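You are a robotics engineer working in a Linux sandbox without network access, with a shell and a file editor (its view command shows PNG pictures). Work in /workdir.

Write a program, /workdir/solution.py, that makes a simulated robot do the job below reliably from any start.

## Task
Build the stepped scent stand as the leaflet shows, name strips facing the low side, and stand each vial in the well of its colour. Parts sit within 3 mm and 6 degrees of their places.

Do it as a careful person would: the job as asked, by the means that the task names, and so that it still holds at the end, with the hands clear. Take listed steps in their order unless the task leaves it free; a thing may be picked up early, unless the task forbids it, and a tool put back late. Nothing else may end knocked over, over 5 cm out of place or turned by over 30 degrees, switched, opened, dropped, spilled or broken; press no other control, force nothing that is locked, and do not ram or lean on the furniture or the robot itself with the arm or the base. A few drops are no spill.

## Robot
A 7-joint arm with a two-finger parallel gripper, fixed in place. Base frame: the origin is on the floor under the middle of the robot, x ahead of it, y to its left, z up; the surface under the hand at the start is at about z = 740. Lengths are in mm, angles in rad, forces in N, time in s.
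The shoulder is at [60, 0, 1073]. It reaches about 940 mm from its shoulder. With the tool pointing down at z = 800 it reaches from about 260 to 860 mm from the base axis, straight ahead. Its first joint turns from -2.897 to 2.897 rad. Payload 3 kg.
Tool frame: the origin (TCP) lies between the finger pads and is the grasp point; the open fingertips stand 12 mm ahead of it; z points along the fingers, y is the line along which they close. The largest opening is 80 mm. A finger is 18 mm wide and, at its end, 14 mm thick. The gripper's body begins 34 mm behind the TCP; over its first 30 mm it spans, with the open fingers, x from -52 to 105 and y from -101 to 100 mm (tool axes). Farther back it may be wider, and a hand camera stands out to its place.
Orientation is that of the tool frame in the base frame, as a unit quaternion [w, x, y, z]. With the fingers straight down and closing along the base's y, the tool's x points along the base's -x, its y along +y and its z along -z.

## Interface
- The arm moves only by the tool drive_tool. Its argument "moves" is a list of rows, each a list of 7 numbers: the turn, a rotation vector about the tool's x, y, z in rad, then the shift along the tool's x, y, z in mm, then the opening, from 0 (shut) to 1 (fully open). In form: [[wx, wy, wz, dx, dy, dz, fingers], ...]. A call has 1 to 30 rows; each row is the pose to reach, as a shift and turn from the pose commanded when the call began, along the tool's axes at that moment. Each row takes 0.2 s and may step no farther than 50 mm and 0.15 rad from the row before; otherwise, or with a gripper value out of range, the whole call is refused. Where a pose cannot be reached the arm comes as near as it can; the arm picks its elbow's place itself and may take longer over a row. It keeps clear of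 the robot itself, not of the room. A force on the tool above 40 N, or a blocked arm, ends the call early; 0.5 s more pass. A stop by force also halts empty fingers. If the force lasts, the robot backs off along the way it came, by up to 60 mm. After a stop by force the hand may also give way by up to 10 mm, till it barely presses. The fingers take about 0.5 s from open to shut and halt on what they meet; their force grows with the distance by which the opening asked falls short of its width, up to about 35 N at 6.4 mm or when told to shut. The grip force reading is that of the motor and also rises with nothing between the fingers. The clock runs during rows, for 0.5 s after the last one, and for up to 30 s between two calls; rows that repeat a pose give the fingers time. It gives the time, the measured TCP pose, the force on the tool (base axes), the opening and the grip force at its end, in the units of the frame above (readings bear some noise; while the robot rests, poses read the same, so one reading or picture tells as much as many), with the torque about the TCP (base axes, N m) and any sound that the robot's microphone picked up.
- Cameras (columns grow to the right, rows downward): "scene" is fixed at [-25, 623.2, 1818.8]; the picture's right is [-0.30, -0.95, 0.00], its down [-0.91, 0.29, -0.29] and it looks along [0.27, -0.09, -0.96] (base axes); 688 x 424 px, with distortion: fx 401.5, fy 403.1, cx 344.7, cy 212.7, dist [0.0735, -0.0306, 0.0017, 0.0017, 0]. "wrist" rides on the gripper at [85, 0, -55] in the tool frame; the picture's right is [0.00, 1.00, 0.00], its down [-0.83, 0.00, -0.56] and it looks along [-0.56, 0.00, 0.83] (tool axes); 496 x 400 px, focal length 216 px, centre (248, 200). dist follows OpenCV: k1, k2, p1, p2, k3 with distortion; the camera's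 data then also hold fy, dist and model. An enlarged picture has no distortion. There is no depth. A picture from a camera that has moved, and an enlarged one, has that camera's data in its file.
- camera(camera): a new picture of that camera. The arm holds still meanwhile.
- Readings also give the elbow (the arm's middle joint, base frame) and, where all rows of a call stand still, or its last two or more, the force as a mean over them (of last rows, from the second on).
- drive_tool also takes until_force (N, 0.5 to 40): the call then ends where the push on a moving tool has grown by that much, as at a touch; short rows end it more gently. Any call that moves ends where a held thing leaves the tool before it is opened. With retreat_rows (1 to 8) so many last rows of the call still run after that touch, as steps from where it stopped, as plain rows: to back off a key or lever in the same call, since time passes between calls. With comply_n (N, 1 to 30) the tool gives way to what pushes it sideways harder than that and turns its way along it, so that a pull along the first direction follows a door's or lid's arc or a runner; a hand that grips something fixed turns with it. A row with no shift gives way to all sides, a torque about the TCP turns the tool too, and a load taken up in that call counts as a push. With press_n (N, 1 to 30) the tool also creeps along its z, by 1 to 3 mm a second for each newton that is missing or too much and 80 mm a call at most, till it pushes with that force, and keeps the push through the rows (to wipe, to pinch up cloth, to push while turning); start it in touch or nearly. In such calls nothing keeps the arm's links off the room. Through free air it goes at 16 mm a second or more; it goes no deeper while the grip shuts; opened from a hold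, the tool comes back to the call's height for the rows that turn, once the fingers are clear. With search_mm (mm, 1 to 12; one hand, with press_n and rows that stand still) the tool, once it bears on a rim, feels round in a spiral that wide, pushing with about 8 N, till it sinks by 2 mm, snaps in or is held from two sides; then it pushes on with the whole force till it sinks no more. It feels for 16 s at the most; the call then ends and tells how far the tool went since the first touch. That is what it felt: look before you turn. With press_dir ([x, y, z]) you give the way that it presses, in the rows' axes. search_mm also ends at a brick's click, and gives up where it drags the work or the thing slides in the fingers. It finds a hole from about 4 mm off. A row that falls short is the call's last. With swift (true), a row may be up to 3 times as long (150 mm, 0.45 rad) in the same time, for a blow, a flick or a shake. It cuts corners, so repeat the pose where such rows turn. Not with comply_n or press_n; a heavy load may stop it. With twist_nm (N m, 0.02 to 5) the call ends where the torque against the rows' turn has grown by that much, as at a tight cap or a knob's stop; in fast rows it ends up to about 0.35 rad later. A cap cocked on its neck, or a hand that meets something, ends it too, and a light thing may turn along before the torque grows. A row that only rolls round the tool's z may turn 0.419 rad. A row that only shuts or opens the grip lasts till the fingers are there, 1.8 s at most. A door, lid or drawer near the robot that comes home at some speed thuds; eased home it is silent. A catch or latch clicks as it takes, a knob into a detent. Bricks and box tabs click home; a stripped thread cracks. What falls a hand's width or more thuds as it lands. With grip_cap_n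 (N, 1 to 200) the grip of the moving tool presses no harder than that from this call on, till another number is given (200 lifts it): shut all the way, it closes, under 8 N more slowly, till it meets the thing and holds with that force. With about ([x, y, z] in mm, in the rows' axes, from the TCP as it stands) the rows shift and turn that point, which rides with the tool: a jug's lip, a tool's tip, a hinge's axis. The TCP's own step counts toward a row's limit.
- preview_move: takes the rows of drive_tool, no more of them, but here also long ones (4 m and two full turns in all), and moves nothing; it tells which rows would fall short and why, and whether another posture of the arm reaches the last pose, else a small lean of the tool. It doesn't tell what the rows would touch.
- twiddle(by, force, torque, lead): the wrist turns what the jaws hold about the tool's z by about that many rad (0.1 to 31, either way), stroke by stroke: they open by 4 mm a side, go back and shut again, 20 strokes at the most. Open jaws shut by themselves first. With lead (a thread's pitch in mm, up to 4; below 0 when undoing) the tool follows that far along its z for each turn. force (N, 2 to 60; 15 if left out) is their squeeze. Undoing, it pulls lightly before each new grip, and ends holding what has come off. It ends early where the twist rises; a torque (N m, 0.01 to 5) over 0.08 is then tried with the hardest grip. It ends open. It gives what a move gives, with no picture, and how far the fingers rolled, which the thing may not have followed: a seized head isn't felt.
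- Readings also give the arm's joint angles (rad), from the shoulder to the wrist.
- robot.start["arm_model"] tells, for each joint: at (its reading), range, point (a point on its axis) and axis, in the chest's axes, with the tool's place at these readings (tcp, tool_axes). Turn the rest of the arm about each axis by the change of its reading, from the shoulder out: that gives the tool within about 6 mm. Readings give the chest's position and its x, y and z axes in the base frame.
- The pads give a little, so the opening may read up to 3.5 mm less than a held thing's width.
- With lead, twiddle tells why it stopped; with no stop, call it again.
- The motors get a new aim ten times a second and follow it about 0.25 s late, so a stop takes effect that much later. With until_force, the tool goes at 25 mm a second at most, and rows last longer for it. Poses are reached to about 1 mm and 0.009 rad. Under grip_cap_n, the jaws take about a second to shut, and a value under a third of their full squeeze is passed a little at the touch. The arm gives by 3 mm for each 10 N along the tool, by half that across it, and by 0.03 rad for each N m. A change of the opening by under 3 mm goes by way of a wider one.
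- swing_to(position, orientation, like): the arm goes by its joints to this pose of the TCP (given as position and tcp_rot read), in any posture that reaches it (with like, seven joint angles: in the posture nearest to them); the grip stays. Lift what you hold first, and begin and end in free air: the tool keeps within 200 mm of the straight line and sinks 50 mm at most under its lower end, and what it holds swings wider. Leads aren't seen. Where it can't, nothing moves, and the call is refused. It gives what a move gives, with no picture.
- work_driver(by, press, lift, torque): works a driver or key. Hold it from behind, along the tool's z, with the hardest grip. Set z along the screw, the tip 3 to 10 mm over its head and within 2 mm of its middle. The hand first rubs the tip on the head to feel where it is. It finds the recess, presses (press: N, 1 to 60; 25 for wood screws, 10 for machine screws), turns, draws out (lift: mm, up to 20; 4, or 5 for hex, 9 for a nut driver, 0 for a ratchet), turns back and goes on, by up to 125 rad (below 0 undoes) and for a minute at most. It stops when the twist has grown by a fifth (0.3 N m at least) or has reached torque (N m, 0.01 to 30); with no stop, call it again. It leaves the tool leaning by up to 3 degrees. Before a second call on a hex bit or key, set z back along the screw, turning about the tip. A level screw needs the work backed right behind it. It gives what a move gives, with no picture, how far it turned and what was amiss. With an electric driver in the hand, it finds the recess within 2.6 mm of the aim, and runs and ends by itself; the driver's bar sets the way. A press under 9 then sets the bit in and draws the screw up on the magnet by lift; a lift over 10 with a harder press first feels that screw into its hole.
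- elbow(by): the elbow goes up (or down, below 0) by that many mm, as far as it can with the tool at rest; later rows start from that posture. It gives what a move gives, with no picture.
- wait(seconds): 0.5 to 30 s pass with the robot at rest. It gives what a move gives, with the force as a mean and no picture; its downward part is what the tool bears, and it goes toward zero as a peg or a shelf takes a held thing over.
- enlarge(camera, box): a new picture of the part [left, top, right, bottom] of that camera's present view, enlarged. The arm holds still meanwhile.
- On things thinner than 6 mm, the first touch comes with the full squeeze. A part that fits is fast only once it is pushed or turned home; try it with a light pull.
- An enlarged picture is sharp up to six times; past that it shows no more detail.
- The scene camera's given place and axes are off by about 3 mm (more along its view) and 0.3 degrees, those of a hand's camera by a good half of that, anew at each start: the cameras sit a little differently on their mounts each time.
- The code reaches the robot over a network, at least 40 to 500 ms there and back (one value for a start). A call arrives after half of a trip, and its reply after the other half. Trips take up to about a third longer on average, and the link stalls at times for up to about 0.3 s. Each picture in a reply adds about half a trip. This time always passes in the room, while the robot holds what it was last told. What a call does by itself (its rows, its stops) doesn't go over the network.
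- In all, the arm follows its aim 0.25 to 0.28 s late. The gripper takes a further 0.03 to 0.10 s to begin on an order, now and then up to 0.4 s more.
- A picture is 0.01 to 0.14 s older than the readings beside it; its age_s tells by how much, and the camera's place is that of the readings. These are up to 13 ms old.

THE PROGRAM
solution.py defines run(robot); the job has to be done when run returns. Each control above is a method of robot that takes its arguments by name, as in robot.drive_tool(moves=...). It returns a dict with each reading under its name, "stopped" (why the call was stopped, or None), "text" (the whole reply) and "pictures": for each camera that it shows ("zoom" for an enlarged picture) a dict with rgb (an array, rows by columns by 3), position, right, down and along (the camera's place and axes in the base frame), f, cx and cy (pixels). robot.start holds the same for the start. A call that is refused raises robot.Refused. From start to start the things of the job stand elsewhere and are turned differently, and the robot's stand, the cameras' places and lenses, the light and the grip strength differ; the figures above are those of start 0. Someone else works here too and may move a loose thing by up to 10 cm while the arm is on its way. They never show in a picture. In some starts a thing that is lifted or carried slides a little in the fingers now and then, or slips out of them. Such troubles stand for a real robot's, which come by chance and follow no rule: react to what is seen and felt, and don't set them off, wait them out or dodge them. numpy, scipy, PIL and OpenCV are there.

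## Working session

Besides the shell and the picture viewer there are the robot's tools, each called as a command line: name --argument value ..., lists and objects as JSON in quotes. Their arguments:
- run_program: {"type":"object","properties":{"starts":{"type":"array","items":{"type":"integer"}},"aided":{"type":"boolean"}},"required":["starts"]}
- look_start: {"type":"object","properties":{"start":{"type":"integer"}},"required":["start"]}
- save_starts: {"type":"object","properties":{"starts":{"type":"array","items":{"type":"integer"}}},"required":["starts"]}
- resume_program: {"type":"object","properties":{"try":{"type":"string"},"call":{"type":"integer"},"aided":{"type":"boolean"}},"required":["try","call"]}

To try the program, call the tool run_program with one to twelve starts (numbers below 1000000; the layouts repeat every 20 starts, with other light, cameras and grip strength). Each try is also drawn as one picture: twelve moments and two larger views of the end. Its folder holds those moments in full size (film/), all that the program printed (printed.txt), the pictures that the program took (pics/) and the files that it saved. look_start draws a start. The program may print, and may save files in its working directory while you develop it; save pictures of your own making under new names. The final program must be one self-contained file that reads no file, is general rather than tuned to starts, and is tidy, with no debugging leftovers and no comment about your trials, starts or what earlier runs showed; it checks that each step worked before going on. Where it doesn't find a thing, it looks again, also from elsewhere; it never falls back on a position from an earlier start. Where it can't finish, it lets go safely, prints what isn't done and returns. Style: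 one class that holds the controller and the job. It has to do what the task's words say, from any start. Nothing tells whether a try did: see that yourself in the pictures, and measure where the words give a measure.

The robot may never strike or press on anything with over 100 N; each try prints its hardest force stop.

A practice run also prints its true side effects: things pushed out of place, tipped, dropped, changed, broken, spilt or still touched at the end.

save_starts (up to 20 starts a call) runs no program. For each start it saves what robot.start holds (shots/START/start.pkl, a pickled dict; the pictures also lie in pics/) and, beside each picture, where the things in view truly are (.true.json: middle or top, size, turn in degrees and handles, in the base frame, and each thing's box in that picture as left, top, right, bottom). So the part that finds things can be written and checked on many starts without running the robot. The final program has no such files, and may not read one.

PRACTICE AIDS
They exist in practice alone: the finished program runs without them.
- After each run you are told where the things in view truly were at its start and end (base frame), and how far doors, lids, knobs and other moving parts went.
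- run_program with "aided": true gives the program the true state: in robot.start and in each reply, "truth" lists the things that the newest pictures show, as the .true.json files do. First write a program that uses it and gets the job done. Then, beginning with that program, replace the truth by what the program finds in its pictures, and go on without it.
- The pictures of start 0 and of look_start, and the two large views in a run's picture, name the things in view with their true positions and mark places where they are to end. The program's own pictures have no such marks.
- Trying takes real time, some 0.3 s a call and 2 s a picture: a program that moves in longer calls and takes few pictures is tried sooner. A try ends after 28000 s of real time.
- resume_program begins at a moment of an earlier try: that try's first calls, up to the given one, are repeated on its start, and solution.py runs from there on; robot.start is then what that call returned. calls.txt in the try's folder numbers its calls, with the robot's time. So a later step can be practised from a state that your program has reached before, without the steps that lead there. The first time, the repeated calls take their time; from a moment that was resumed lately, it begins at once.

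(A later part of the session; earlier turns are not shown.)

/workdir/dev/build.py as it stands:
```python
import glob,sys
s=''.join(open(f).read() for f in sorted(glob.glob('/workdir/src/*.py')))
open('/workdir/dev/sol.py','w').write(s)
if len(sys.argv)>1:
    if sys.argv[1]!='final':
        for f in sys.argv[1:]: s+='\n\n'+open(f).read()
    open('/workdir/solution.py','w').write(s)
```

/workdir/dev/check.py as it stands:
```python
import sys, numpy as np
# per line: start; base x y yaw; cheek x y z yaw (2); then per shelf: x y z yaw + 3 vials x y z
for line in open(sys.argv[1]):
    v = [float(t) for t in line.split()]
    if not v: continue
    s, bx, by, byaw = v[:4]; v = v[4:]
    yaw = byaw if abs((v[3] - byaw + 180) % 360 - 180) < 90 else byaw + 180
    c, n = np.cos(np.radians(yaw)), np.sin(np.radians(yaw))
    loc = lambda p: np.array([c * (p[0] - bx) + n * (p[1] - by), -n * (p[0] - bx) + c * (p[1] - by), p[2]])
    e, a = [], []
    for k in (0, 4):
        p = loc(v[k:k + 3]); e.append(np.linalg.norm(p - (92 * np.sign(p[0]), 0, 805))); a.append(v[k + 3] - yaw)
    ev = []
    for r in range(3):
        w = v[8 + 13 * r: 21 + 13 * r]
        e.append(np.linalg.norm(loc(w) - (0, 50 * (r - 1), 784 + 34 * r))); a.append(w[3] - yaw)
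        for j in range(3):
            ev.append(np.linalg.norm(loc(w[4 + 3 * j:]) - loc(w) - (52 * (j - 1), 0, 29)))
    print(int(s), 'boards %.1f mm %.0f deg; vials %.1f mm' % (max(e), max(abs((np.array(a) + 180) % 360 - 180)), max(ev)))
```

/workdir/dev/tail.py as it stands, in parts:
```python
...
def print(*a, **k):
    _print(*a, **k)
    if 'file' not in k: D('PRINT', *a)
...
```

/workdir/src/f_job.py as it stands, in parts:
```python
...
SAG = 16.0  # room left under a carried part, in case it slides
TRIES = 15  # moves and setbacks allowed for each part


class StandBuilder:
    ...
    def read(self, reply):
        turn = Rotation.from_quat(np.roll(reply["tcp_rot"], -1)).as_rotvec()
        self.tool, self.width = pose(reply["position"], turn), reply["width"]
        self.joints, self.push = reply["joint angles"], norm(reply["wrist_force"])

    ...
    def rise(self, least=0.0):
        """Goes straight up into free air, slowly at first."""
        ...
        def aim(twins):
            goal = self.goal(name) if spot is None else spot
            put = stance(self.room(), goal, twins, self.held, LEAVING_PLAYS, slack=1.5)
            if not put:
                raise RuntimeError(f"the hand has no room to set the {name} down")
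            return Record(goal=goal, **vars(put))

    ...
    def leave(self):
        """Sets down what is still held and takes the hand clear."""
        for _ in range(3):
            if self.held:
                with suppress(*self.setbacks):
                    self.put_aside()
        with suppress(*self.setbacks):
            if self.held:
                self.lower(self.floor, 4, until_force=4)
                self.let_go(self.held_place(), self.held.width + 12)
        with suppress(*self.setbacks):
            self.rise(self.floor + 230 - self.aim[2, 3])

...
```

View /workdir/runs/040_start303/film.png

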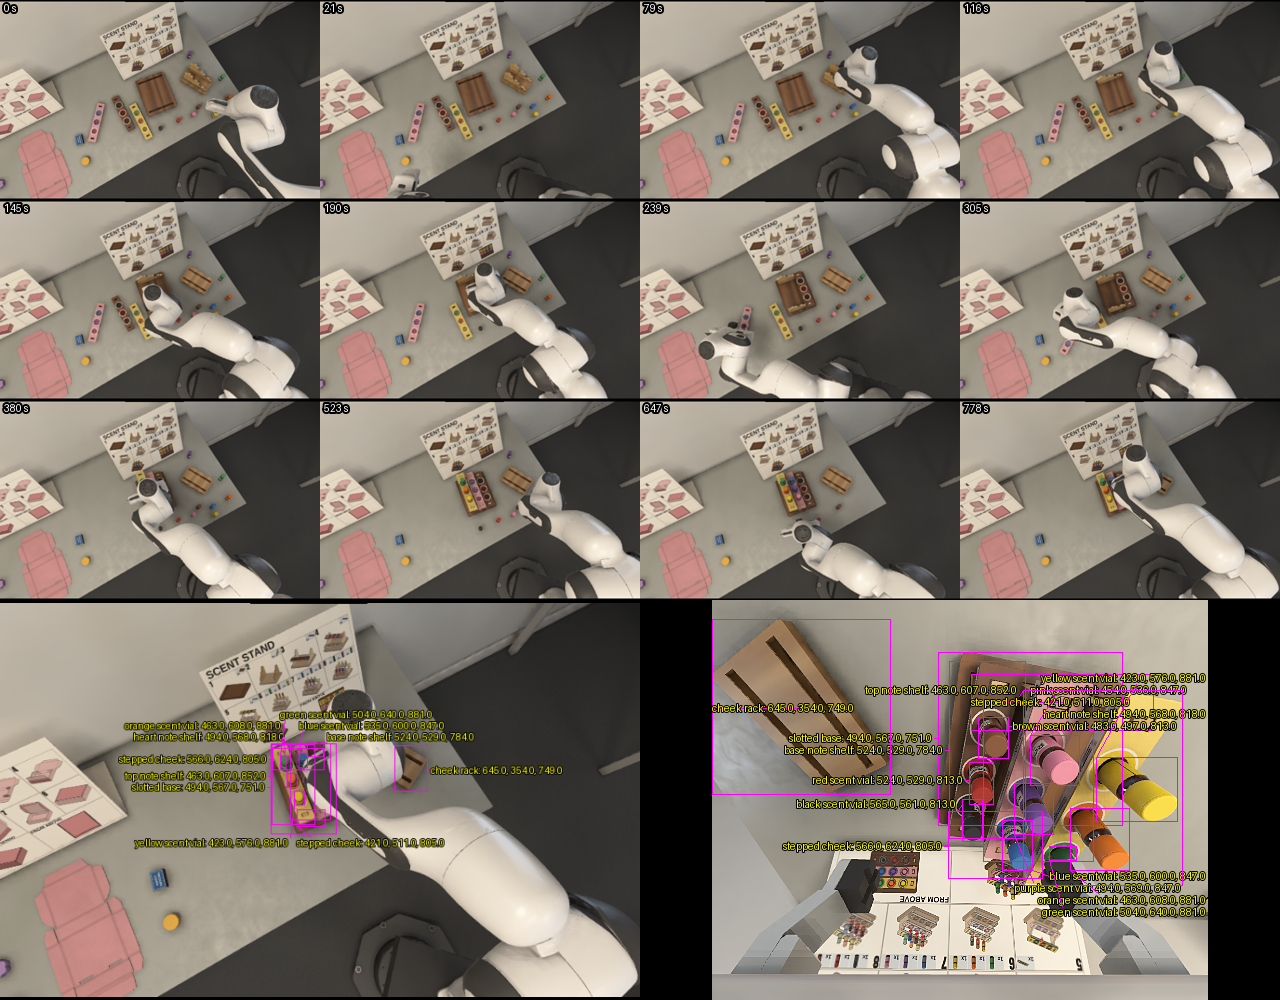

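```bash
cd /workdir && cat src/a_geometry.py src/b_arm.py src/c_parts.py
```

```text
"""Builds the stepped scent stand and stands each vial in the well of its colour.

Lengths are in mm and angles in rad. A pose is a 4 x 4 matrix. A part's frame has its
origin under the middle of its foot; in the stand's frame the low side is -y.
"""
from contextlib import suppress
from functools import lru_cache
from itertools import islice, product
from types import SimpleNamespace as Record

import cv2
import numpy as np
from scipy import fft, ndimage
from scipy.optimize import linear_sum_assignment
from scipy.spatial import ConvexHull
from scipy.spatial.transform import Rotation

DEG = np.pi / 180
X, Y, Z = np.eye(3)


# ---------------------------------------------------------------- poses and solids

def pose(shift=(0, 0, 0), turn=(0, 0, 0)):
    out = np.eye(4)
    out[:3, :3] = cv2.Rodrigues(np.array(turn, float))[0]
    out[:3, 3] = shift
    return out


def inverse(frame):
    out = np.eye(4)
    out[:3, :3] = frame[:3, :3].T
    out[:3, 3] = -frame[:3, 3] @ frame[:3, :3]
    return out


def apply(frame, points):
    return np.asarray(points) @ frame[:3, :3].T + frame[:3, 3]


def raised(frame, height):
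    return pose(height * Z) @ frame


def turn_of(frame):
    return Rotation.from_matrix(frame[:3, :3]).as_rotvec()


def nudge(twist, centre):
    """The motion that turns by twist[3:] about centre and then shifts by twist[:3]."""
    return pose(centre + twist[:3], twist[3:]) @ pose(-centre)


def norm(vectors):
    return np.linalg.norm(vectors, axis=-1)


def unit(vectors):
    return vectors / (norm(vectors)[..., None] + 1e-12)


def wrap(angle, middle=0.0):
    return (angle - middle + np.pi) % (2 * np.pi) - np.pi + middle


def corners(xs, ys, zs):
    return list(product(xs, ys, zs))


def circle(radius, z, x=0.0, sides=24):
    angles = np.arange(sides) * 2 * np.pi / sides
    return [(x + radius * np.cos(a), radius * np.sin(a), z) for a in angles]


def line(a, b, trim=1.5, pitch=3.0):
    """Samples of an edge that a picture shows: rows of point and direction."""
    a, b = np.array(a, float), np.array(b, float)
    way = unit(b - a)
    count = int((norm(b - a) - 2 * trim) / pitch) + 2
    return np.hstack([np.linspace(a + trim * way, b - trim * way, count), [way] * count])


def loop(points, **how):
    return np.vstack([line(a, b, **how) for a, b in zip(points, np.roll(points, 1, 0))])


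def rectangle(x, half_x, half_y, z, **how):
    return loop([(x + i * half_x, k * half_y, z) for i, k in ((1, 1), (-1, 1), (-1, -1), (1, -1))],
                **how)


def ring(radius, z, x=0.0, sides=32):
    points = np.array(circle(radius, z, x, sides))
    return np.hstack([points, np.cross(Z, points - (x, 0, z)) / radius])


def body(*lumps, pitch=5.0):
    """A union of convex lumps, each given by its corners: their planes and test points."""
    planes, first, points = [], [], []
    for lump in lumps:
        hull = ConvexHull(np.array(lump, float))
        faces, face_of = np.unique(hull.equations.round(5) + 0.0, axis=0, return_inverse=True)
        first.append(sum(map(len, planes)))
        planes.append(faces)
        points.append([hull.points.mean(0)])
        for i, k in product(range(len(hull.simplices)), range(3)):
            if face_of.flat[i] < face_of.flat[hull.neighbors[i, k]]:
                a, b = hull.points[np.delete(hull.simplices[i], k)]
                points.append(np.linspace(a, b, int(norm(b - a) / pitch) + 2))
    points = np.unique(np.vstack(points).round(2), axis=0)
    centre = (points.min(0) + points.max(0)) / 2
    return Record(planes=np.vstack(planes), first=first, points=points, centre=centre,
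                  radius=norm(points - centre).max(), lumps=[np.array(c, float) for c in lumps])


def outside(solid, points):
    """How far points lie outside a body, at least; negative inside."""
    heights = solid.planes[:, :3] @ points.T + solid.planes[:, 3:]
    return np.min([lump.max(0) for lump in np.split(heights, solid.first[1:])], axis=0)


def gap(a, pose_a, b, pose_b, enough):
    """The distance between two bodies, told only up to `enough`."""
    least = enough
    b_in_a = inverse(pose_a) @ pose_b
    if norm(apply(b_in_a, b.centre) - a.centre) > a.radius + b.radius + enough:
        return least
    for solid, other, frame in ((a, b, b_in_a), (b, a, inverse(b_in_a))):
        points = apply(frame, other.points)
        points = points[norm(points - solid.centre) < solid.radius + enough]
        if len(points):
            least = min(least, outside(solid, points).min())
    return least


def hides(solid, frame, eye, points):
    """Which points the body hides from the eye."""
    back = inverse(frame)
    normals, offsets = solid.planes[:, :3], solid.planes[:, 3:] + 0.5
    at_point = normals @ apply(back, points).T + offsets
    slope = normals @ apply(back, eye)[:, None] + offsets - at_point + 1e-9
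    crossing = -at_point / slope
    hidden = np.zeros(len(points), bool)
    for enters, leaves in zip(np.split(np.where(slope < 0, crossing, 0), solid.first[1:]),
                              np.split(np.where(slope > 0, crossing, 1), solid.first[1:])):
        hidden |= enters.max(0).clip(0) < leaves.min(0).clip(None, 1)
    return hidden


# ---------------------------------------------------------------- the robot

UPPER_ARM, FOREARM, FOREARM_BEND = 326.6, 392.8, 12.1 * DEG
WRIST_BACK, WRIST_SIDE = 207.0, 88.0
FULL_OPENING = 80.0

HAND = body(corners((-19, 19), (-101, 101), [-34]) + corners((-32, 32), (-104, 104), [-100]),
            corners((-52, -20), (-18, 18), (-84, -42)),
            corners((74, 106), (-16, 16), (-80, -46)),
            corners([30], (-8, 8), (-102, -86)) + corners([80], (-8, 8), (-82, -64)),
            corners((-42, 42), (-94, 106), (-136, -100)),
            circle(50, -100, sides=10) + circle(50, -290, sides=10), pitch=12)
WRIST = body(corners((-300, 55), (-125, 125), (-58, 58)), pitch=25)
PADS = Record(drums=[], body=body(HAND.lumps[0]), edges=np.vstack([  # of the open fingers
    line(np.multiply(a, (1, side, 1)), np.multiply(b, (1, side, 1)), trim=0, pitch=1)
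    for side in (-1, 1)
    for a, b in (((9, 42, 9.1), (9, 48, 9.1)), ((9, 49.3, -4), (9, 49.3, 7)),
                 ((7, 48.1, -5.6), (-7, 48.1, -5.6)), ((-9, 42, -5.6), (-9, 47, -5.6)))]))
POINTING_DOWN = pose(turn=np.pi * Y)


@lru_cache
def fingers(opening):
    lumps = []
    for side in (-1, 1):
        def section(half_x, inner, outer, z):
            return corners((-half_x, half_x), side * (opening / 2 + np.array([inner, outer])), [z])
        knuckle = section(9.5, 0, 16, -9)
        lumps += [section(6.5, 0, 14, 12) + section(9, 0, 14, 9.5) + knuckle,
                  knuckle + section(11, 10, 26.5, -24) + section(11, 8, 26.5, -36)]
    return body(*lumps)


def tilt_of(tool):
    return np.arccos(np.clip(-tool[2, 2], -1, 1))


def posture(shoulder, tool):
    """The arm at a tool pose, elbow up: spare reach, wrist angles and the wrist's pose."""
    axis = tool[:3, 2]
    knuckle = tool[:3, 3] - WRIST_BACK * axis - shoulder
    forearm = unit(knuckle)
    for _ in range(5):
        outward = unit(forearm - (forearm @ axis) * axis)
        wrist = knuckle - WRIST_SIDE * outward
        span, ahead = norm(wrist), unit(wrist * (1, 1, 0))
        cosine = (span ** 2 + FOREARM ** 2 - UPPER_ARM ** 2) / (2 * span * FOREARM)
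        dip = np.arccos(min(cosine, 1)) - np.arcsin(wrist[2] / span)
        forearm = ahead * np.cos(dip + FOREARM_BEND) - Z * np.sin(dip + FOREARM_BEND)
    frame = pose(shoulder + wrist, np.arctan2(ahead[1], ahead[0]) * Z) @ pose(turn=dip * Y)
    return Record(spare=UPPER_ARM + FOREARM - span, wrist=frame,
                  twist=np.arccos(np.clip(np.cross(outward, axis) @ frame[:3, 1], -1, 1)),
                  bend=np.arctan2(forearm @ outward, forearm @ axis),
                  roll=wrap(np.arctan2(outward @ tool[:3, 1], -outward @ tool[:3, 0]), -45 * DEG))


def to_polar(shoulder, tool):
    """A tool pose as bearing, distance and height from the shoulder, roll, and lean (two)."""
    x, y, _ = tool[:3, 3] - shoulder
    bearing = np.arctan2(y, x)
    lean = unit(np.cross(-tool[2, :3], Z)) * tilt_of(tool)
    upright = tool @ pose(turn=-lean)
    roll = bearing - np.arctan2(-upright[1, 0], -upright[0, 0])
    return np.array([bearing, np.hypot(x, y), tool[2, 3],
                     wrap(roll, posture(shoulder, tool).roll), *lean[:2]])


def from_polar(shoulder, polar, spare=-np.inf):
    """The tool pose of polar values, drawn in as far as needed to keep some spare reach."""
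    bearing, distance, height, roll, *lean = polar
    ahead = np.array([np.cos(bearing), np.sin(bearing), 0])
    tool = pose((*shoulder[:2], height) + distance * ahead, (bearing - roll) * Z)
    tool = tool @ POINTING_DOWN @ pose(turn=(*lean, 0))
    for _ in range(4):
        lack = spare - posture(shoulder, tool).spare
        if lack < 0.2:
            break
        tool[:3, 3] -= lack * ahead
    return tool


def paced(poses, stride, swing):
    """Poses along a path, at most a stride and a swing apart, easing in and out."""
    moves = [(b[:3, 3] - a[:3, 3], turn_of(inverse(a) @ b)) for a, b in zip(poses, poses[1:])]
    marks = np.cumsum([0] + [max(norm(s) / stride, norm(t) / swing, 1e-6) for s, t in moves])
    count = int(np.ceil(marks[-1])) + (2 if marks[-1] * stride > 10 and stride > 5 else 0)
    steps = np.minimum(np.arange(1, count + 1), np.arange(count, 0, -1)).clip(0, 3)
    out = []
    for at in np.interp(np.cumsum(steps) / steps.sum() * marks[-1], marks, range(len(marks))):
        i = min(int(at), len(moves) - 1)
        out.append(pose(moves[i][0] * (at - i)) @ poses[i] @ pose(turn=moves[i][1] * (at - i)))
    return out


# ---------------------------------------------------------------- the kit
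# A shape has a body; edges and drums (radius, height) that show in a picture; a skin of
# points that bear its colour; and rests, the ways it can lie. A part that is handled also has
# grasps; twins, the turns that leave it as it is; and perches, the ways it can stand on end.

SLOT_X, SLOT_FLOOR = 92.0, 10.0
RACK_X, RACK_FLOOR = 32.0, 4.0
STEPS = ((-50.0, 26.0), (0.0, 60.0), (50.0, 94.0))  # middle and height, from the low side on
WELLS, WELL_DEPTH, RING_RADII = (52.0, 0.0, -52.0), 11.0, (18.3, 20.55)
ROWS = {"base note shelf": ("black", "red", "brown"),  # from the low step up, in WELLS' order
        "heart note shelf": ("blue", "purple", "pink"),
        "top note shelf": ("green", "orange", "yellow")}

PAINTS = {  # hue and its leeway in degrees, range of saturation, range of brightness
    "black": (0, 180, 0, 0.27, 0, 0.8), "red": (0, 12, 0.28, 1, 0.4, 3),
    "brown": (20, 12, 0.18, 0.6, 0.2, 1.15), "blue": (220, 25, 0.15, 1, 0.4, 3),
    "purple": (272, 27, 0.15, 1, 0.4, 3), "pink": (338, 22, 0.12, 0.5, 0.45, 3),
    "green": (125, 50, 0.15, 1, 0.35, 3), "orange": (25, 11, 0.47, 1, 0.7, 3),
    "yellow": (55, 14, 0.25, 1, 0.45, 3), "beech": (33, 9, 0.15, 0.65, 0.3, 3),
    "paper": (0, 180, 0, 0.16, 0.95, 3), "table": (0, 180, 0, 0.14, 0.65, 1.4),
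    "deep black": (0, 180, 0, 0.5, 0, 0.52)}


def grasps_at(point, closing, approach, width, leans, cost):
    """Grasps with the pads' middle at a point, leaning about the line along which they close."""
    grasps = []
    for side, lean in product((-1, 1), leans):
        square = pose(point)
        square[:3, :3] = np.c_[np.cross(side * closing, approach), side * closing, approach]
        grasps.append(Record(pose=square @ pose(turn=lean * DEG * Y) @ pose(-3 * Z), width=width,
                             cost=cost))
    return grasps


def side_grasps(point, closing, width, leans, cost):
    """Grasps for a part that has fallen over: from the point's side of x = 0, and mirrored."""
    return [grasp for side, lean in product((-1, 1), leans)
            for grasp in grasps_at(np.multiply(point, (side, 1, 1)), closing,
                                   apply(pose(turn=side * lean * DEG * Y), -Z), width, [0], cost)]


def clear_of_hand(grasps, solid):
    """The grasps at which the hand's body clears the part; a narrow gap adds to the cost."""
    gaps = [gap(HAND, grasp.pose, solid, pose(), 8) for grasp in grasps]
    return [Record(pose=grasp.pose, width=grasp.width, cost=grasp.cost + (8 - space) / 2)
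            for grasp, space in zip(grasps, gaps) if space >= 2]


def slotted_board(half_x, half_y, top, slot_x, floor):
    ys, zs = (-half_y, half_y), (0, top)
    return body(corners((-half_x, half_x), ys, (0, floor)),
                corners((5 - slot_x, slot_x - 5), ys, zs),
                *[corners((s * (slot_x + 5), s * half_x), ys, zs) for s in (-1, 1)],
                *[corners((-half_x, half_x), (s * 75.5, s * half_y), zs) for s in (-1, 1)],
                pitch=10)


def base_shape():
    edges = [rectangle(0, 114.7, 89.7, 21.55, trim=9, pitch=4)]
    edges += [rectangle(x, 5.8, 76.6, 22, pitch=6) for x in (-SLOT_X, SLOT_X)]
    return Record(body=slotted_board(115, 90, 22, SLOT_X, SLOT_FLOOR), edges=np.vstack(edges),
                  drums=[], skin=corners((-106, -70, -25, 25, 70, 106), (-80, -30, 30, 80), [22]),
                  rests=[pose()])


def rack_shape():
    return Record(body=slotted_board(55, 85, 18, RACK_X, RACK_FLOOR),
                  edges=rectangle(0, 55, 85, 18, trim=6), drums=[],
                  skin=corners((-47, -12, 12, 47), (-78, -40, 0, 40, 78), [18]), rests=[pose()])


def cheek_shape():
    faces = (-4.5, 4.5)
    profile, lumps, skin, edges = [(75, 0), (-75, 0)], [], [], []
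    for y, z in STEPS:
        profile += [(y - 25, z), (y - 9, z), (y - 9, z + 16), (y + 9, z + 16), (y + 9, z),
                    (y + 25, z)]
        lumps += [corners(faces, (y - 25, 75), (0, z)),
                  corners(faces, (y - 9, y + 9), (z - 2, z + 13))
                  + corners(faces, (y - 7, y + 7), [z + 16])]
        skin += [(0, y - 17, z), (0, y, z + 16), (0, y + 17, z)]
        skin += corners(faces, (y - 15, y + 15), (z - 6, z / 2 + 6))
    edges += [loop([(x, y, z) for y, z in profile], trim=3) for x in faces]
    crossings = [(75, 0), (-75, 0), (75, STEPS[2][1])]
    for y, z in STEPS:
        crossings += [(y - 25, z), (y - 7, z + 16), (y + 7, z + 16)]
    edges += [line((-4.5, y, z), (4.5, y, z), pitch=1.6) for y, z in crossings]
    grasps = [grasp for y, z, cost in ((36, 79, 0), (36, 84, 0.5), (50, 88, 1.5), (0, 62, 1),
                                       (0, 52, 1), (-14, 50, 2), (-50, 34, 8))
              for grasp in grasps_at((0, y, z), X, -Z, 9, range(-50, 51, 10), cost)]
    for grasp in grasps:
        grasp.cost += 3 * (grasp.pose[1, 0] > 0)  # from there the camera does not see the steps
    grasps += grasps_at((0, 50, 87), Y, -Z, 50, range(-40, 41, 5), 6)
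    grasps += grasps_at((0, 50, 105), Y, -Z, 18, range(-40, 41, 5), 12)
    grasps += side_grasps((8.5, 50, 86), Y, 50, (45, 50, 55, 60), 8)
    for y, z, closing, width in ((50, 86, Y, 50), (-21, 30, Z, 60), (-50, 21, Z, 42)):
        grasps += side_grasps((6.2, y, z), closing, width, (70, 90, 110), 8)
    for y, z, approach in ((-20, 9, Z), (20, 12, Z), (55, 12, Z), (63, 25, -Y), (63, 60, -Y)):
        grasps += grasps_at((0, y, z), X, approach, 9, range(-60, 61, 10), 8)
    solid = body(*lumps)
    return Record(body=solid, edges=np.vstack(edges), drums=[], skin=skin, twins=[pose()],
                  grasps=clear_of_hand(grasps, solid), perches=[pose(90 * Z, -100 * DEG * X)],
                  rests=[pose()] + [pose(4.5 * Z, s * 90 * DEG * Y) for s in (-1, 1)])


def shelf_shape():
    edges = [rectangle(0, 109.9, 21.9, z, trim=4, pitch=4) for z in (0.7, 15.6)]
    edges += [rectangle(x, 5.1, 9.6, z) for x in (-SLOT_X, SLOT_X) for z in (0, 16)]
    edges += [line((x, y, 0), (x, y, 16)) for x in (-109.5, 109.5) for y in (-21.5, 21.5)]
    edges += [ring(radius, 16, x) for x in WELLS for radius in RING_RADII]
    skin = corners((-103, -80, -26, 26, 80, 103), (-16, 16), (0, 16))
    skin += corners(range(-90, 91, 30), [22], [8])
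    grasps = [grasp for x in range(-100, 101, 10) for lean in range(-50, 51, 10)
              for grasp in grasps_at((x, 0, 12 + min(abs(lean) / 20, 1.5)), Y, -Z, 44, [lean],
                                     (x / 35) ** 2 + abs(x) / 40)]
    for x in (-60, 0, 60):  # for a shelf that lies on its face or side
        grasps += grasps_at((x, 0, 3), Y, Z, 44, range(-50, 51, 10), 5)
        for side in (-1, 1):
            grasps += grasps_at((x, 13 * side, 8), Z, -side * Y, 16, range(-50, 51, 10), 5)
    presses = [press for x, y in product((0, -35, 35), (-14, 14))
               for press in grasps_at((x, y, 29), X, -Z, 14, range(-40, 41, 5), abs(x) / 10)]
    solid = body(corners((-110, 110), (-22, 22), (0, 16)))
    return Record(body=solid, edges=np.vstack(edges), drums=[], skin=skin, twins=[pose()],
                  grasps=clear_of_hand(grasps, solid), presses=clear_of_hand(presses, solid),
                  perches=[pose(110 * Z, s * 90 * DEG * Y) for s in (-1, 1)],
                  rests=[pose(), pose(16 * Z, np.pi * X)]
                  + [pose(22 * Z, s * 90 * DEG * X) for s in (-1, 1)])


def lying_vial_grasps():
    """By the cap, the glass or both ends; or askew, which only swings it round for the next try."""
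    grasps = grasps_at((2, 0, 54), Y, -X, 21, (0, -15, 15, -30, 30, -35, 35, -40, 40, -45, 45), 2)
    grasps += grasps_at((2, 0, 32), Z, -X, 64, [0], 8)
    for z in (32, 12):
        grasps += grasps_at((2, 0, z), Y, -X, 22, range(-45, 46, 15), 6)
    for z, (skew, span), side in product((52, 32, 12), ((30, 36), (50, 54)), (-1, 1)):
        turn = pose(turn=side * skew * DEG * X)
        grasps += grasps_at((2, 0, z), apply(turn, Y), -X, span, (0, -30, 30), 40)
    return grasps


def vial_shape():
    glass, cap = 11.3, 10.6
    solid = body(circle(glass, 0, sides=12) + circle(glass, 42, sides=12),
                 circle(cap, 41, sides=12) + circle(cap, 64, sides=12), pitch=8)
    edges = [ring(10, 64.35), ring(cap, 45.2), ring(glass, 38), ring(glass, 11.8)]
    drums = [(cap, z) for z in range(48, 63, 2)] + [(glass, z) for z in range(9, 38, 2)]
    skin = circle(5, 64, sides=8) + circle(cap, 51, sides=12) + circle(cap, 58, sides=12)
    grasps = [grasp for z, cost in ((54, 0), (58, 1.5)) for lean in range(-50, 51, 5)
              for grasp in grasps_at((0, 0, z), Y, -Z, 21, [lean], cost)[:1]]
    grasps += [Record(pose=grasp.pose @ pose(-4 * Z), width=21, cost=5)  # by the tips, for reach
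               for grasp in grasps if grasp.cost == 0 and grasp.pose[2, 2] > -0.8]
    grasps += lying_vial_grasps()
    return Record(body=solid, edges=np.vstack(edges), drums=drums, skin=skin,
                  twins=[pose(turn=spin * DEG * Z) for spin in range(0, 360, 15)],
                  grasps=clear_of_hand(grasps, solid), perches=[],
                  rests=[pose(), pose(glass * Z, 90 * DEG * Y)])


def leaflet_shape():
    def printed(*spots):
        return [(x, up * np.sin(35 * DEG) - 96, up * np.cos(35 * DEG) + 8) for x, up in spots]
    sheet = printed((-210, 0), (210, 0), (210, 315), (-210, 315))
    plan = printed((58, 10.5), (145, 10.5), (145, 75), (58, 75))
    return Record(body=body(sheet + corners((-210, 210), (-96, 96), [0]), pitch=12),
                  edges=np.vstack([loop(sheet, pitch=12), loop(plan, trim=4)]), drums=[],
                  skin=printed(*product((-190, -165, -30, 30, 175), (20, 45, 70))), rests=[pose()])


BASE, RACK, CHEEK = base_shape(), rack_shape(), cheek_shape()
SHELF, VIAL, LEAFLET = shelf_shape(), vial_shape(), leaflet_shape()
WELL_RING = Record(body=body(corners((-22, 22), (-22, 22), (0, WELL_DEPTH))), drums=[],
                   edges=np.vstack([ring(radius, WELL_DEPTH) for radius in RING_RADII]))
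CHEEKS = ("first cheek", "second cheek")
KIT = {"leaflet": (LEAFLET, "paper"), "base": (BASE, "brown"), "rack": (RACK, "beech"),
       **{shelf: (SHELF, row[-1]) for shelf, row in ROWS.items()},
       **{cheek: (CHEEK, "beech") for cheek in CHEEKS},
       **{f"{paint} vial": (VIAL, paint) for row in ROWS.values() for paint in row}}
SHAPE, PAINT = ({name: entry[i] for name, entry in KIT.items()} for i in (0, 1))


def seating(cheeks, slots):
    """What carries each part and where it sits on that, in the leaflet's order."""
    seats = {cheek: ("base", pose((x, 0, SLOT_FLOOR))) for cheek, x in zip(cheeks, slots)}
    for shelf, (y, z) in zip(ROWS, STEPS):
        seats[shelf] = "base", pose((0, y, SLOT_FLOOR + z))
    for shelf in reversed(ROWS):
        for paint, x in zip(ROWS[shelf], WELLS):
            seats[f"{paint} vial"] = shelf, pose((x, 0, 16 - WELL_DEPTH))
    return seats
```

```bash
cd /workdir && cat src/e_plan.py
```

```text
# ---------------------------------------------------------------- planning

TAKING_PLAYS, LEAVING_PLAYS = (24, 14, 8), (12, 7)
STEEPEST = 62 * DEG  # lean of the tool
EASY, AWKWARD = 10.0, 20.0  # costs of a move
BERTH, LOW_THINGS, CEILING = 15.0, 65.0, 400.0  # for travel: distance kept, heights over the table
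POLAR_STEP = (0.025, 18, 18, 0.12, 0.1, 0.1)


def strain(arm, slack):
    """What a posture costs; infinite where a joint comes too near its limit."""
    off_middle = abs(arm.roll + 45 * DEG)
    margins = arm.spare - 3, arm.bend / DEG - 12, 100 - arm.twist / DEG, 150 - off_middle / DEG
    if min(margins) < -2 * slack:
        return np.inf
    return ((max(0, 35 - arm.spare) / 15) ** 2 + (max(0, 10 - arm.spare) / 2) ** 2
            + (arm.twist / 0.8) ** 2 + (max(0, off_middle - 125 * DEG) / 0.3) ** 2
            + 0.1 * abs(arm.roll))


def clearance(solid, frame, obstacles, floor, enough):
    """A body's distance from the table and the obstacles, told only up to `enough`."""
    return min([enough, apply(frame, solid.points)[:, 2].min() - floor]
               + [gap(solid, frame, *obstacle, enough) for obstacle in obstacles])


def stance(room, place, twins, grasp, plays, limit=np.inf, slack=0.0):
    """The cheapest way to have the hand round a part at a place, or None.

    room holds the shoulder, the table's height and the obstacles; twins are the turns that
    leave the part as it is; plays are how far the fingers may open beyond it, the best first;
    slack is how much of the margins may be used up.
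    """
    options = [(twin, place @ twin @ grasp.pose) for twin in twins]
    options = [(twin, tool, posture(room.shoulder, tool)) for twin, tool in options
               if tilt_of(tool) < STEEPEST + 2 * slack * DEG and (tilt_of(tool) / 0.4) ** 2 < limit]
    best = None
    for twin, tool, arm in sorted(options, key=lambda option: strain(option[2], slack)):
        cost = strain(arm, slack) + (tilt_of(tool) / 0.4) ** 2 + tilt_of(tool) / 0.5
        if cost >= limit:
            continue
        hand = clearance(HAND, tool, room.obstacles, room.floor, 15)
        cost += ((15 - hand) / 4) ** 2
        if hand < 3 - slack or cost >= limit:
            continue
        if clearance(WRIST, arm.wrist, room.obstacles, room.floor, 15) < 15:
            continue
        for play in plays:
            opening = round(min(grasp.width + play, FULL_OPENING))
            tips = clearance(fingers(opening), tool, room.obstacles, room.floor - 5, 6)
            total = cost + ((6 - tips) / 1.5) ** 2 + (plays[0] - play) / 8
            if tips > 1.5 - slack and total < limit:
                best, limit = Record(tool=tool, twin=twin, opening=opening, cost=total), total
            if tips >= 6:
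                break
    return best


def faces_up(shape, place, grasp):
    """Whether the hand can come from above to a grasp of a part at a place."""
    return np.min(place[2] @ shape.twins @ grasp.pose[:, 2]) < -np.cos(STEEPEST)


def choose_grasp(room, shape, start, goal, enough=0.0, limit=np.inf):
    """The cheapest move (or one cheap enough) that takes a part from start to goal, or None."""
    best = None
    for grasp in sorted(shape.grasps, key=lambda one: one.cost + 6 * tilt_of(start @ one.pose)):
        left = limit - grasp.cost
        if left <= 0 or not all(faces_up(shape, end, grasp) for end in (start, goal)):
            continue
        take = stance(room, start, shape.twins, grasp, TAKING_PLAYS, left)
        put = take and stance(room, goal, shape.twins, grasp, LEAVING_PLAYS, left - take.cost)
        if put:
            limit = grasp.cost + take.cost + put.cost
            best = Record(grasp=grasp, take=take, put=put, goal=goal, cost=limit, drags=False)
            if limit <= enough:
                break
    return best


def rests_from(shape, place, grasps):
    """The ways to rest that one of some grasps can turn a part into, the nearest first."""
    rests = [rest for rest in shape.rests + shape.perches
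             if any(faces_up(shape, rest, grasp) for grasp in grasps)]
    return sorted(rests, key=lambda rest: -rest[2, :3] @ place[2, :3])


def choose_drag(room, start, goal):
    """A move that draws a shelf nearer under the fingertips, till it can be gripped, or None."""
    pressed = Record(body=SHELF.body, twins=SHELF.twins, grasps=SHELF.presses)
    inward = unit((room.shoulder - start[:3, 3]) * (1, 1, 0))
    ways = [apply(pose(turn=angle * DEG * Z), inward) for angle in (0, -30, 30, -60, 60)]
    for distance in range(20, 161, 20):
        ways = [way for way in ways if clearance(
            SHELF.body, pose((distance + 10) * way) @ start, room.obstacles, -np.inf, 5) >= 5]
        for way in ways:
            onward = choose_grasp(room, SHELF, pose(distance * way) @ start, goal, EASY)
            move = (onward and onward.cost < AWKWARD
                    and choose_grasp(room, pressed, start, pose((distance + 10) * way) @ start))
            if move:
                move.drags = True
                return move
    return None


def is_free(room, load, tool, berth):
    """Whether the load (bodies with their poses in the tool's frame) may travel at a pose."""
    solids = [(solid, tool @ frame) for solid, frame in load]
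    solids.append((WRIST, posture(room.shoulder, tool).wrist))
    return all(clearance(*solid, room.obstacles, room.floor + LOW_THINGS, berth) >= berth
               for solid in solids)


def free_above(room, load, tool):
    """The lowest pose straight above a tool pose from which the load may set out."""
    while not is_free(room, load, tool, BERTH + 5) and tool[2, 3] < room.floor + CEILING:
        tool = raised(tool, 10)
    return tool


def route(room, load, start, end):
    """The lowest free path between two free poses, round the shoulder and upright, or None."""
    ends = np.array([to_polar(room.shoulder, start), to_polar(room.shoulder, end)])
    spare = min([25] + [posture(room.shoulder, tool).spare for tool in (start, end)])
    lowest = ends[:, 2].max()
    heights = np.arange(lowest, max(lowest + 1, room.floor + CEILING), 20)
    for height, farthest in product(heights, (np.inf, ends[:, 1].min(), 500)):
        lifted = ends.copy()
        lifted[:, 2] = height
        upright = lifted * (1, 1, 1, 1, 0, 0)
        upright[:, 1] = upright[:, 1].clip(None, farthest)
        stops = [ends[0], lifted[0], *upright, lifted[1], ends[1]]
        if norm(turn_of(inverse(start) @ end)) < 0.4 and farthest == np.inf:
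            del stops[2:4]
        path = [start]
        for polar in [a + (b - a) * share for a, b in zip(stops, stops[1:]) for share in
                      np.linspace(0, 1, int(np.ceil(norm((b - a) / POLAR_STEP))) + 1)[1:]]:
            path.append(from_polar(room.shoulder, polar, spare))
            if not is_free(room, load, path[-1], BERTH):
                break
        else:
            return path + [end]
    return None
```

```bash
cd /workdir && python3 - <<'E'
p='src/f_job.py'; s=open(p).read()
s=s.replace('''TRIES = 15  # moves and setbacks allowed for each part
''','''TRIES = 15  # moves and setbacks allowed for each part
PARKED = 320.0  # height of the hand over the table at the end
''')
assert s.count("self.rise(self.floor + 230 - self.aim[2, 3])")==1
s=s.replace("self.rise(self.floor + 230 - self.aim[2, 3])","self.rise(self.floor + PARKED - self.aim[2, 3])")
open(p,'w').write(s)
E
python3 dev/build.py final && awk 'length>100' solution.py | wc -l && python3 -c "import solution; print('ok')" && cp solution.py dev/keep/final3.py && diff dev/keep/final2.py solution.py
```

```text
0
ok
987a988
> PARKED = 320.0  # height of the hand over the table at the end
1783c1784
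<             self.rise(self.floor + 230 - self.aim[2, 3])
---
>             self.rise(self.floor + PARKED - self.aim[2, 3])
```

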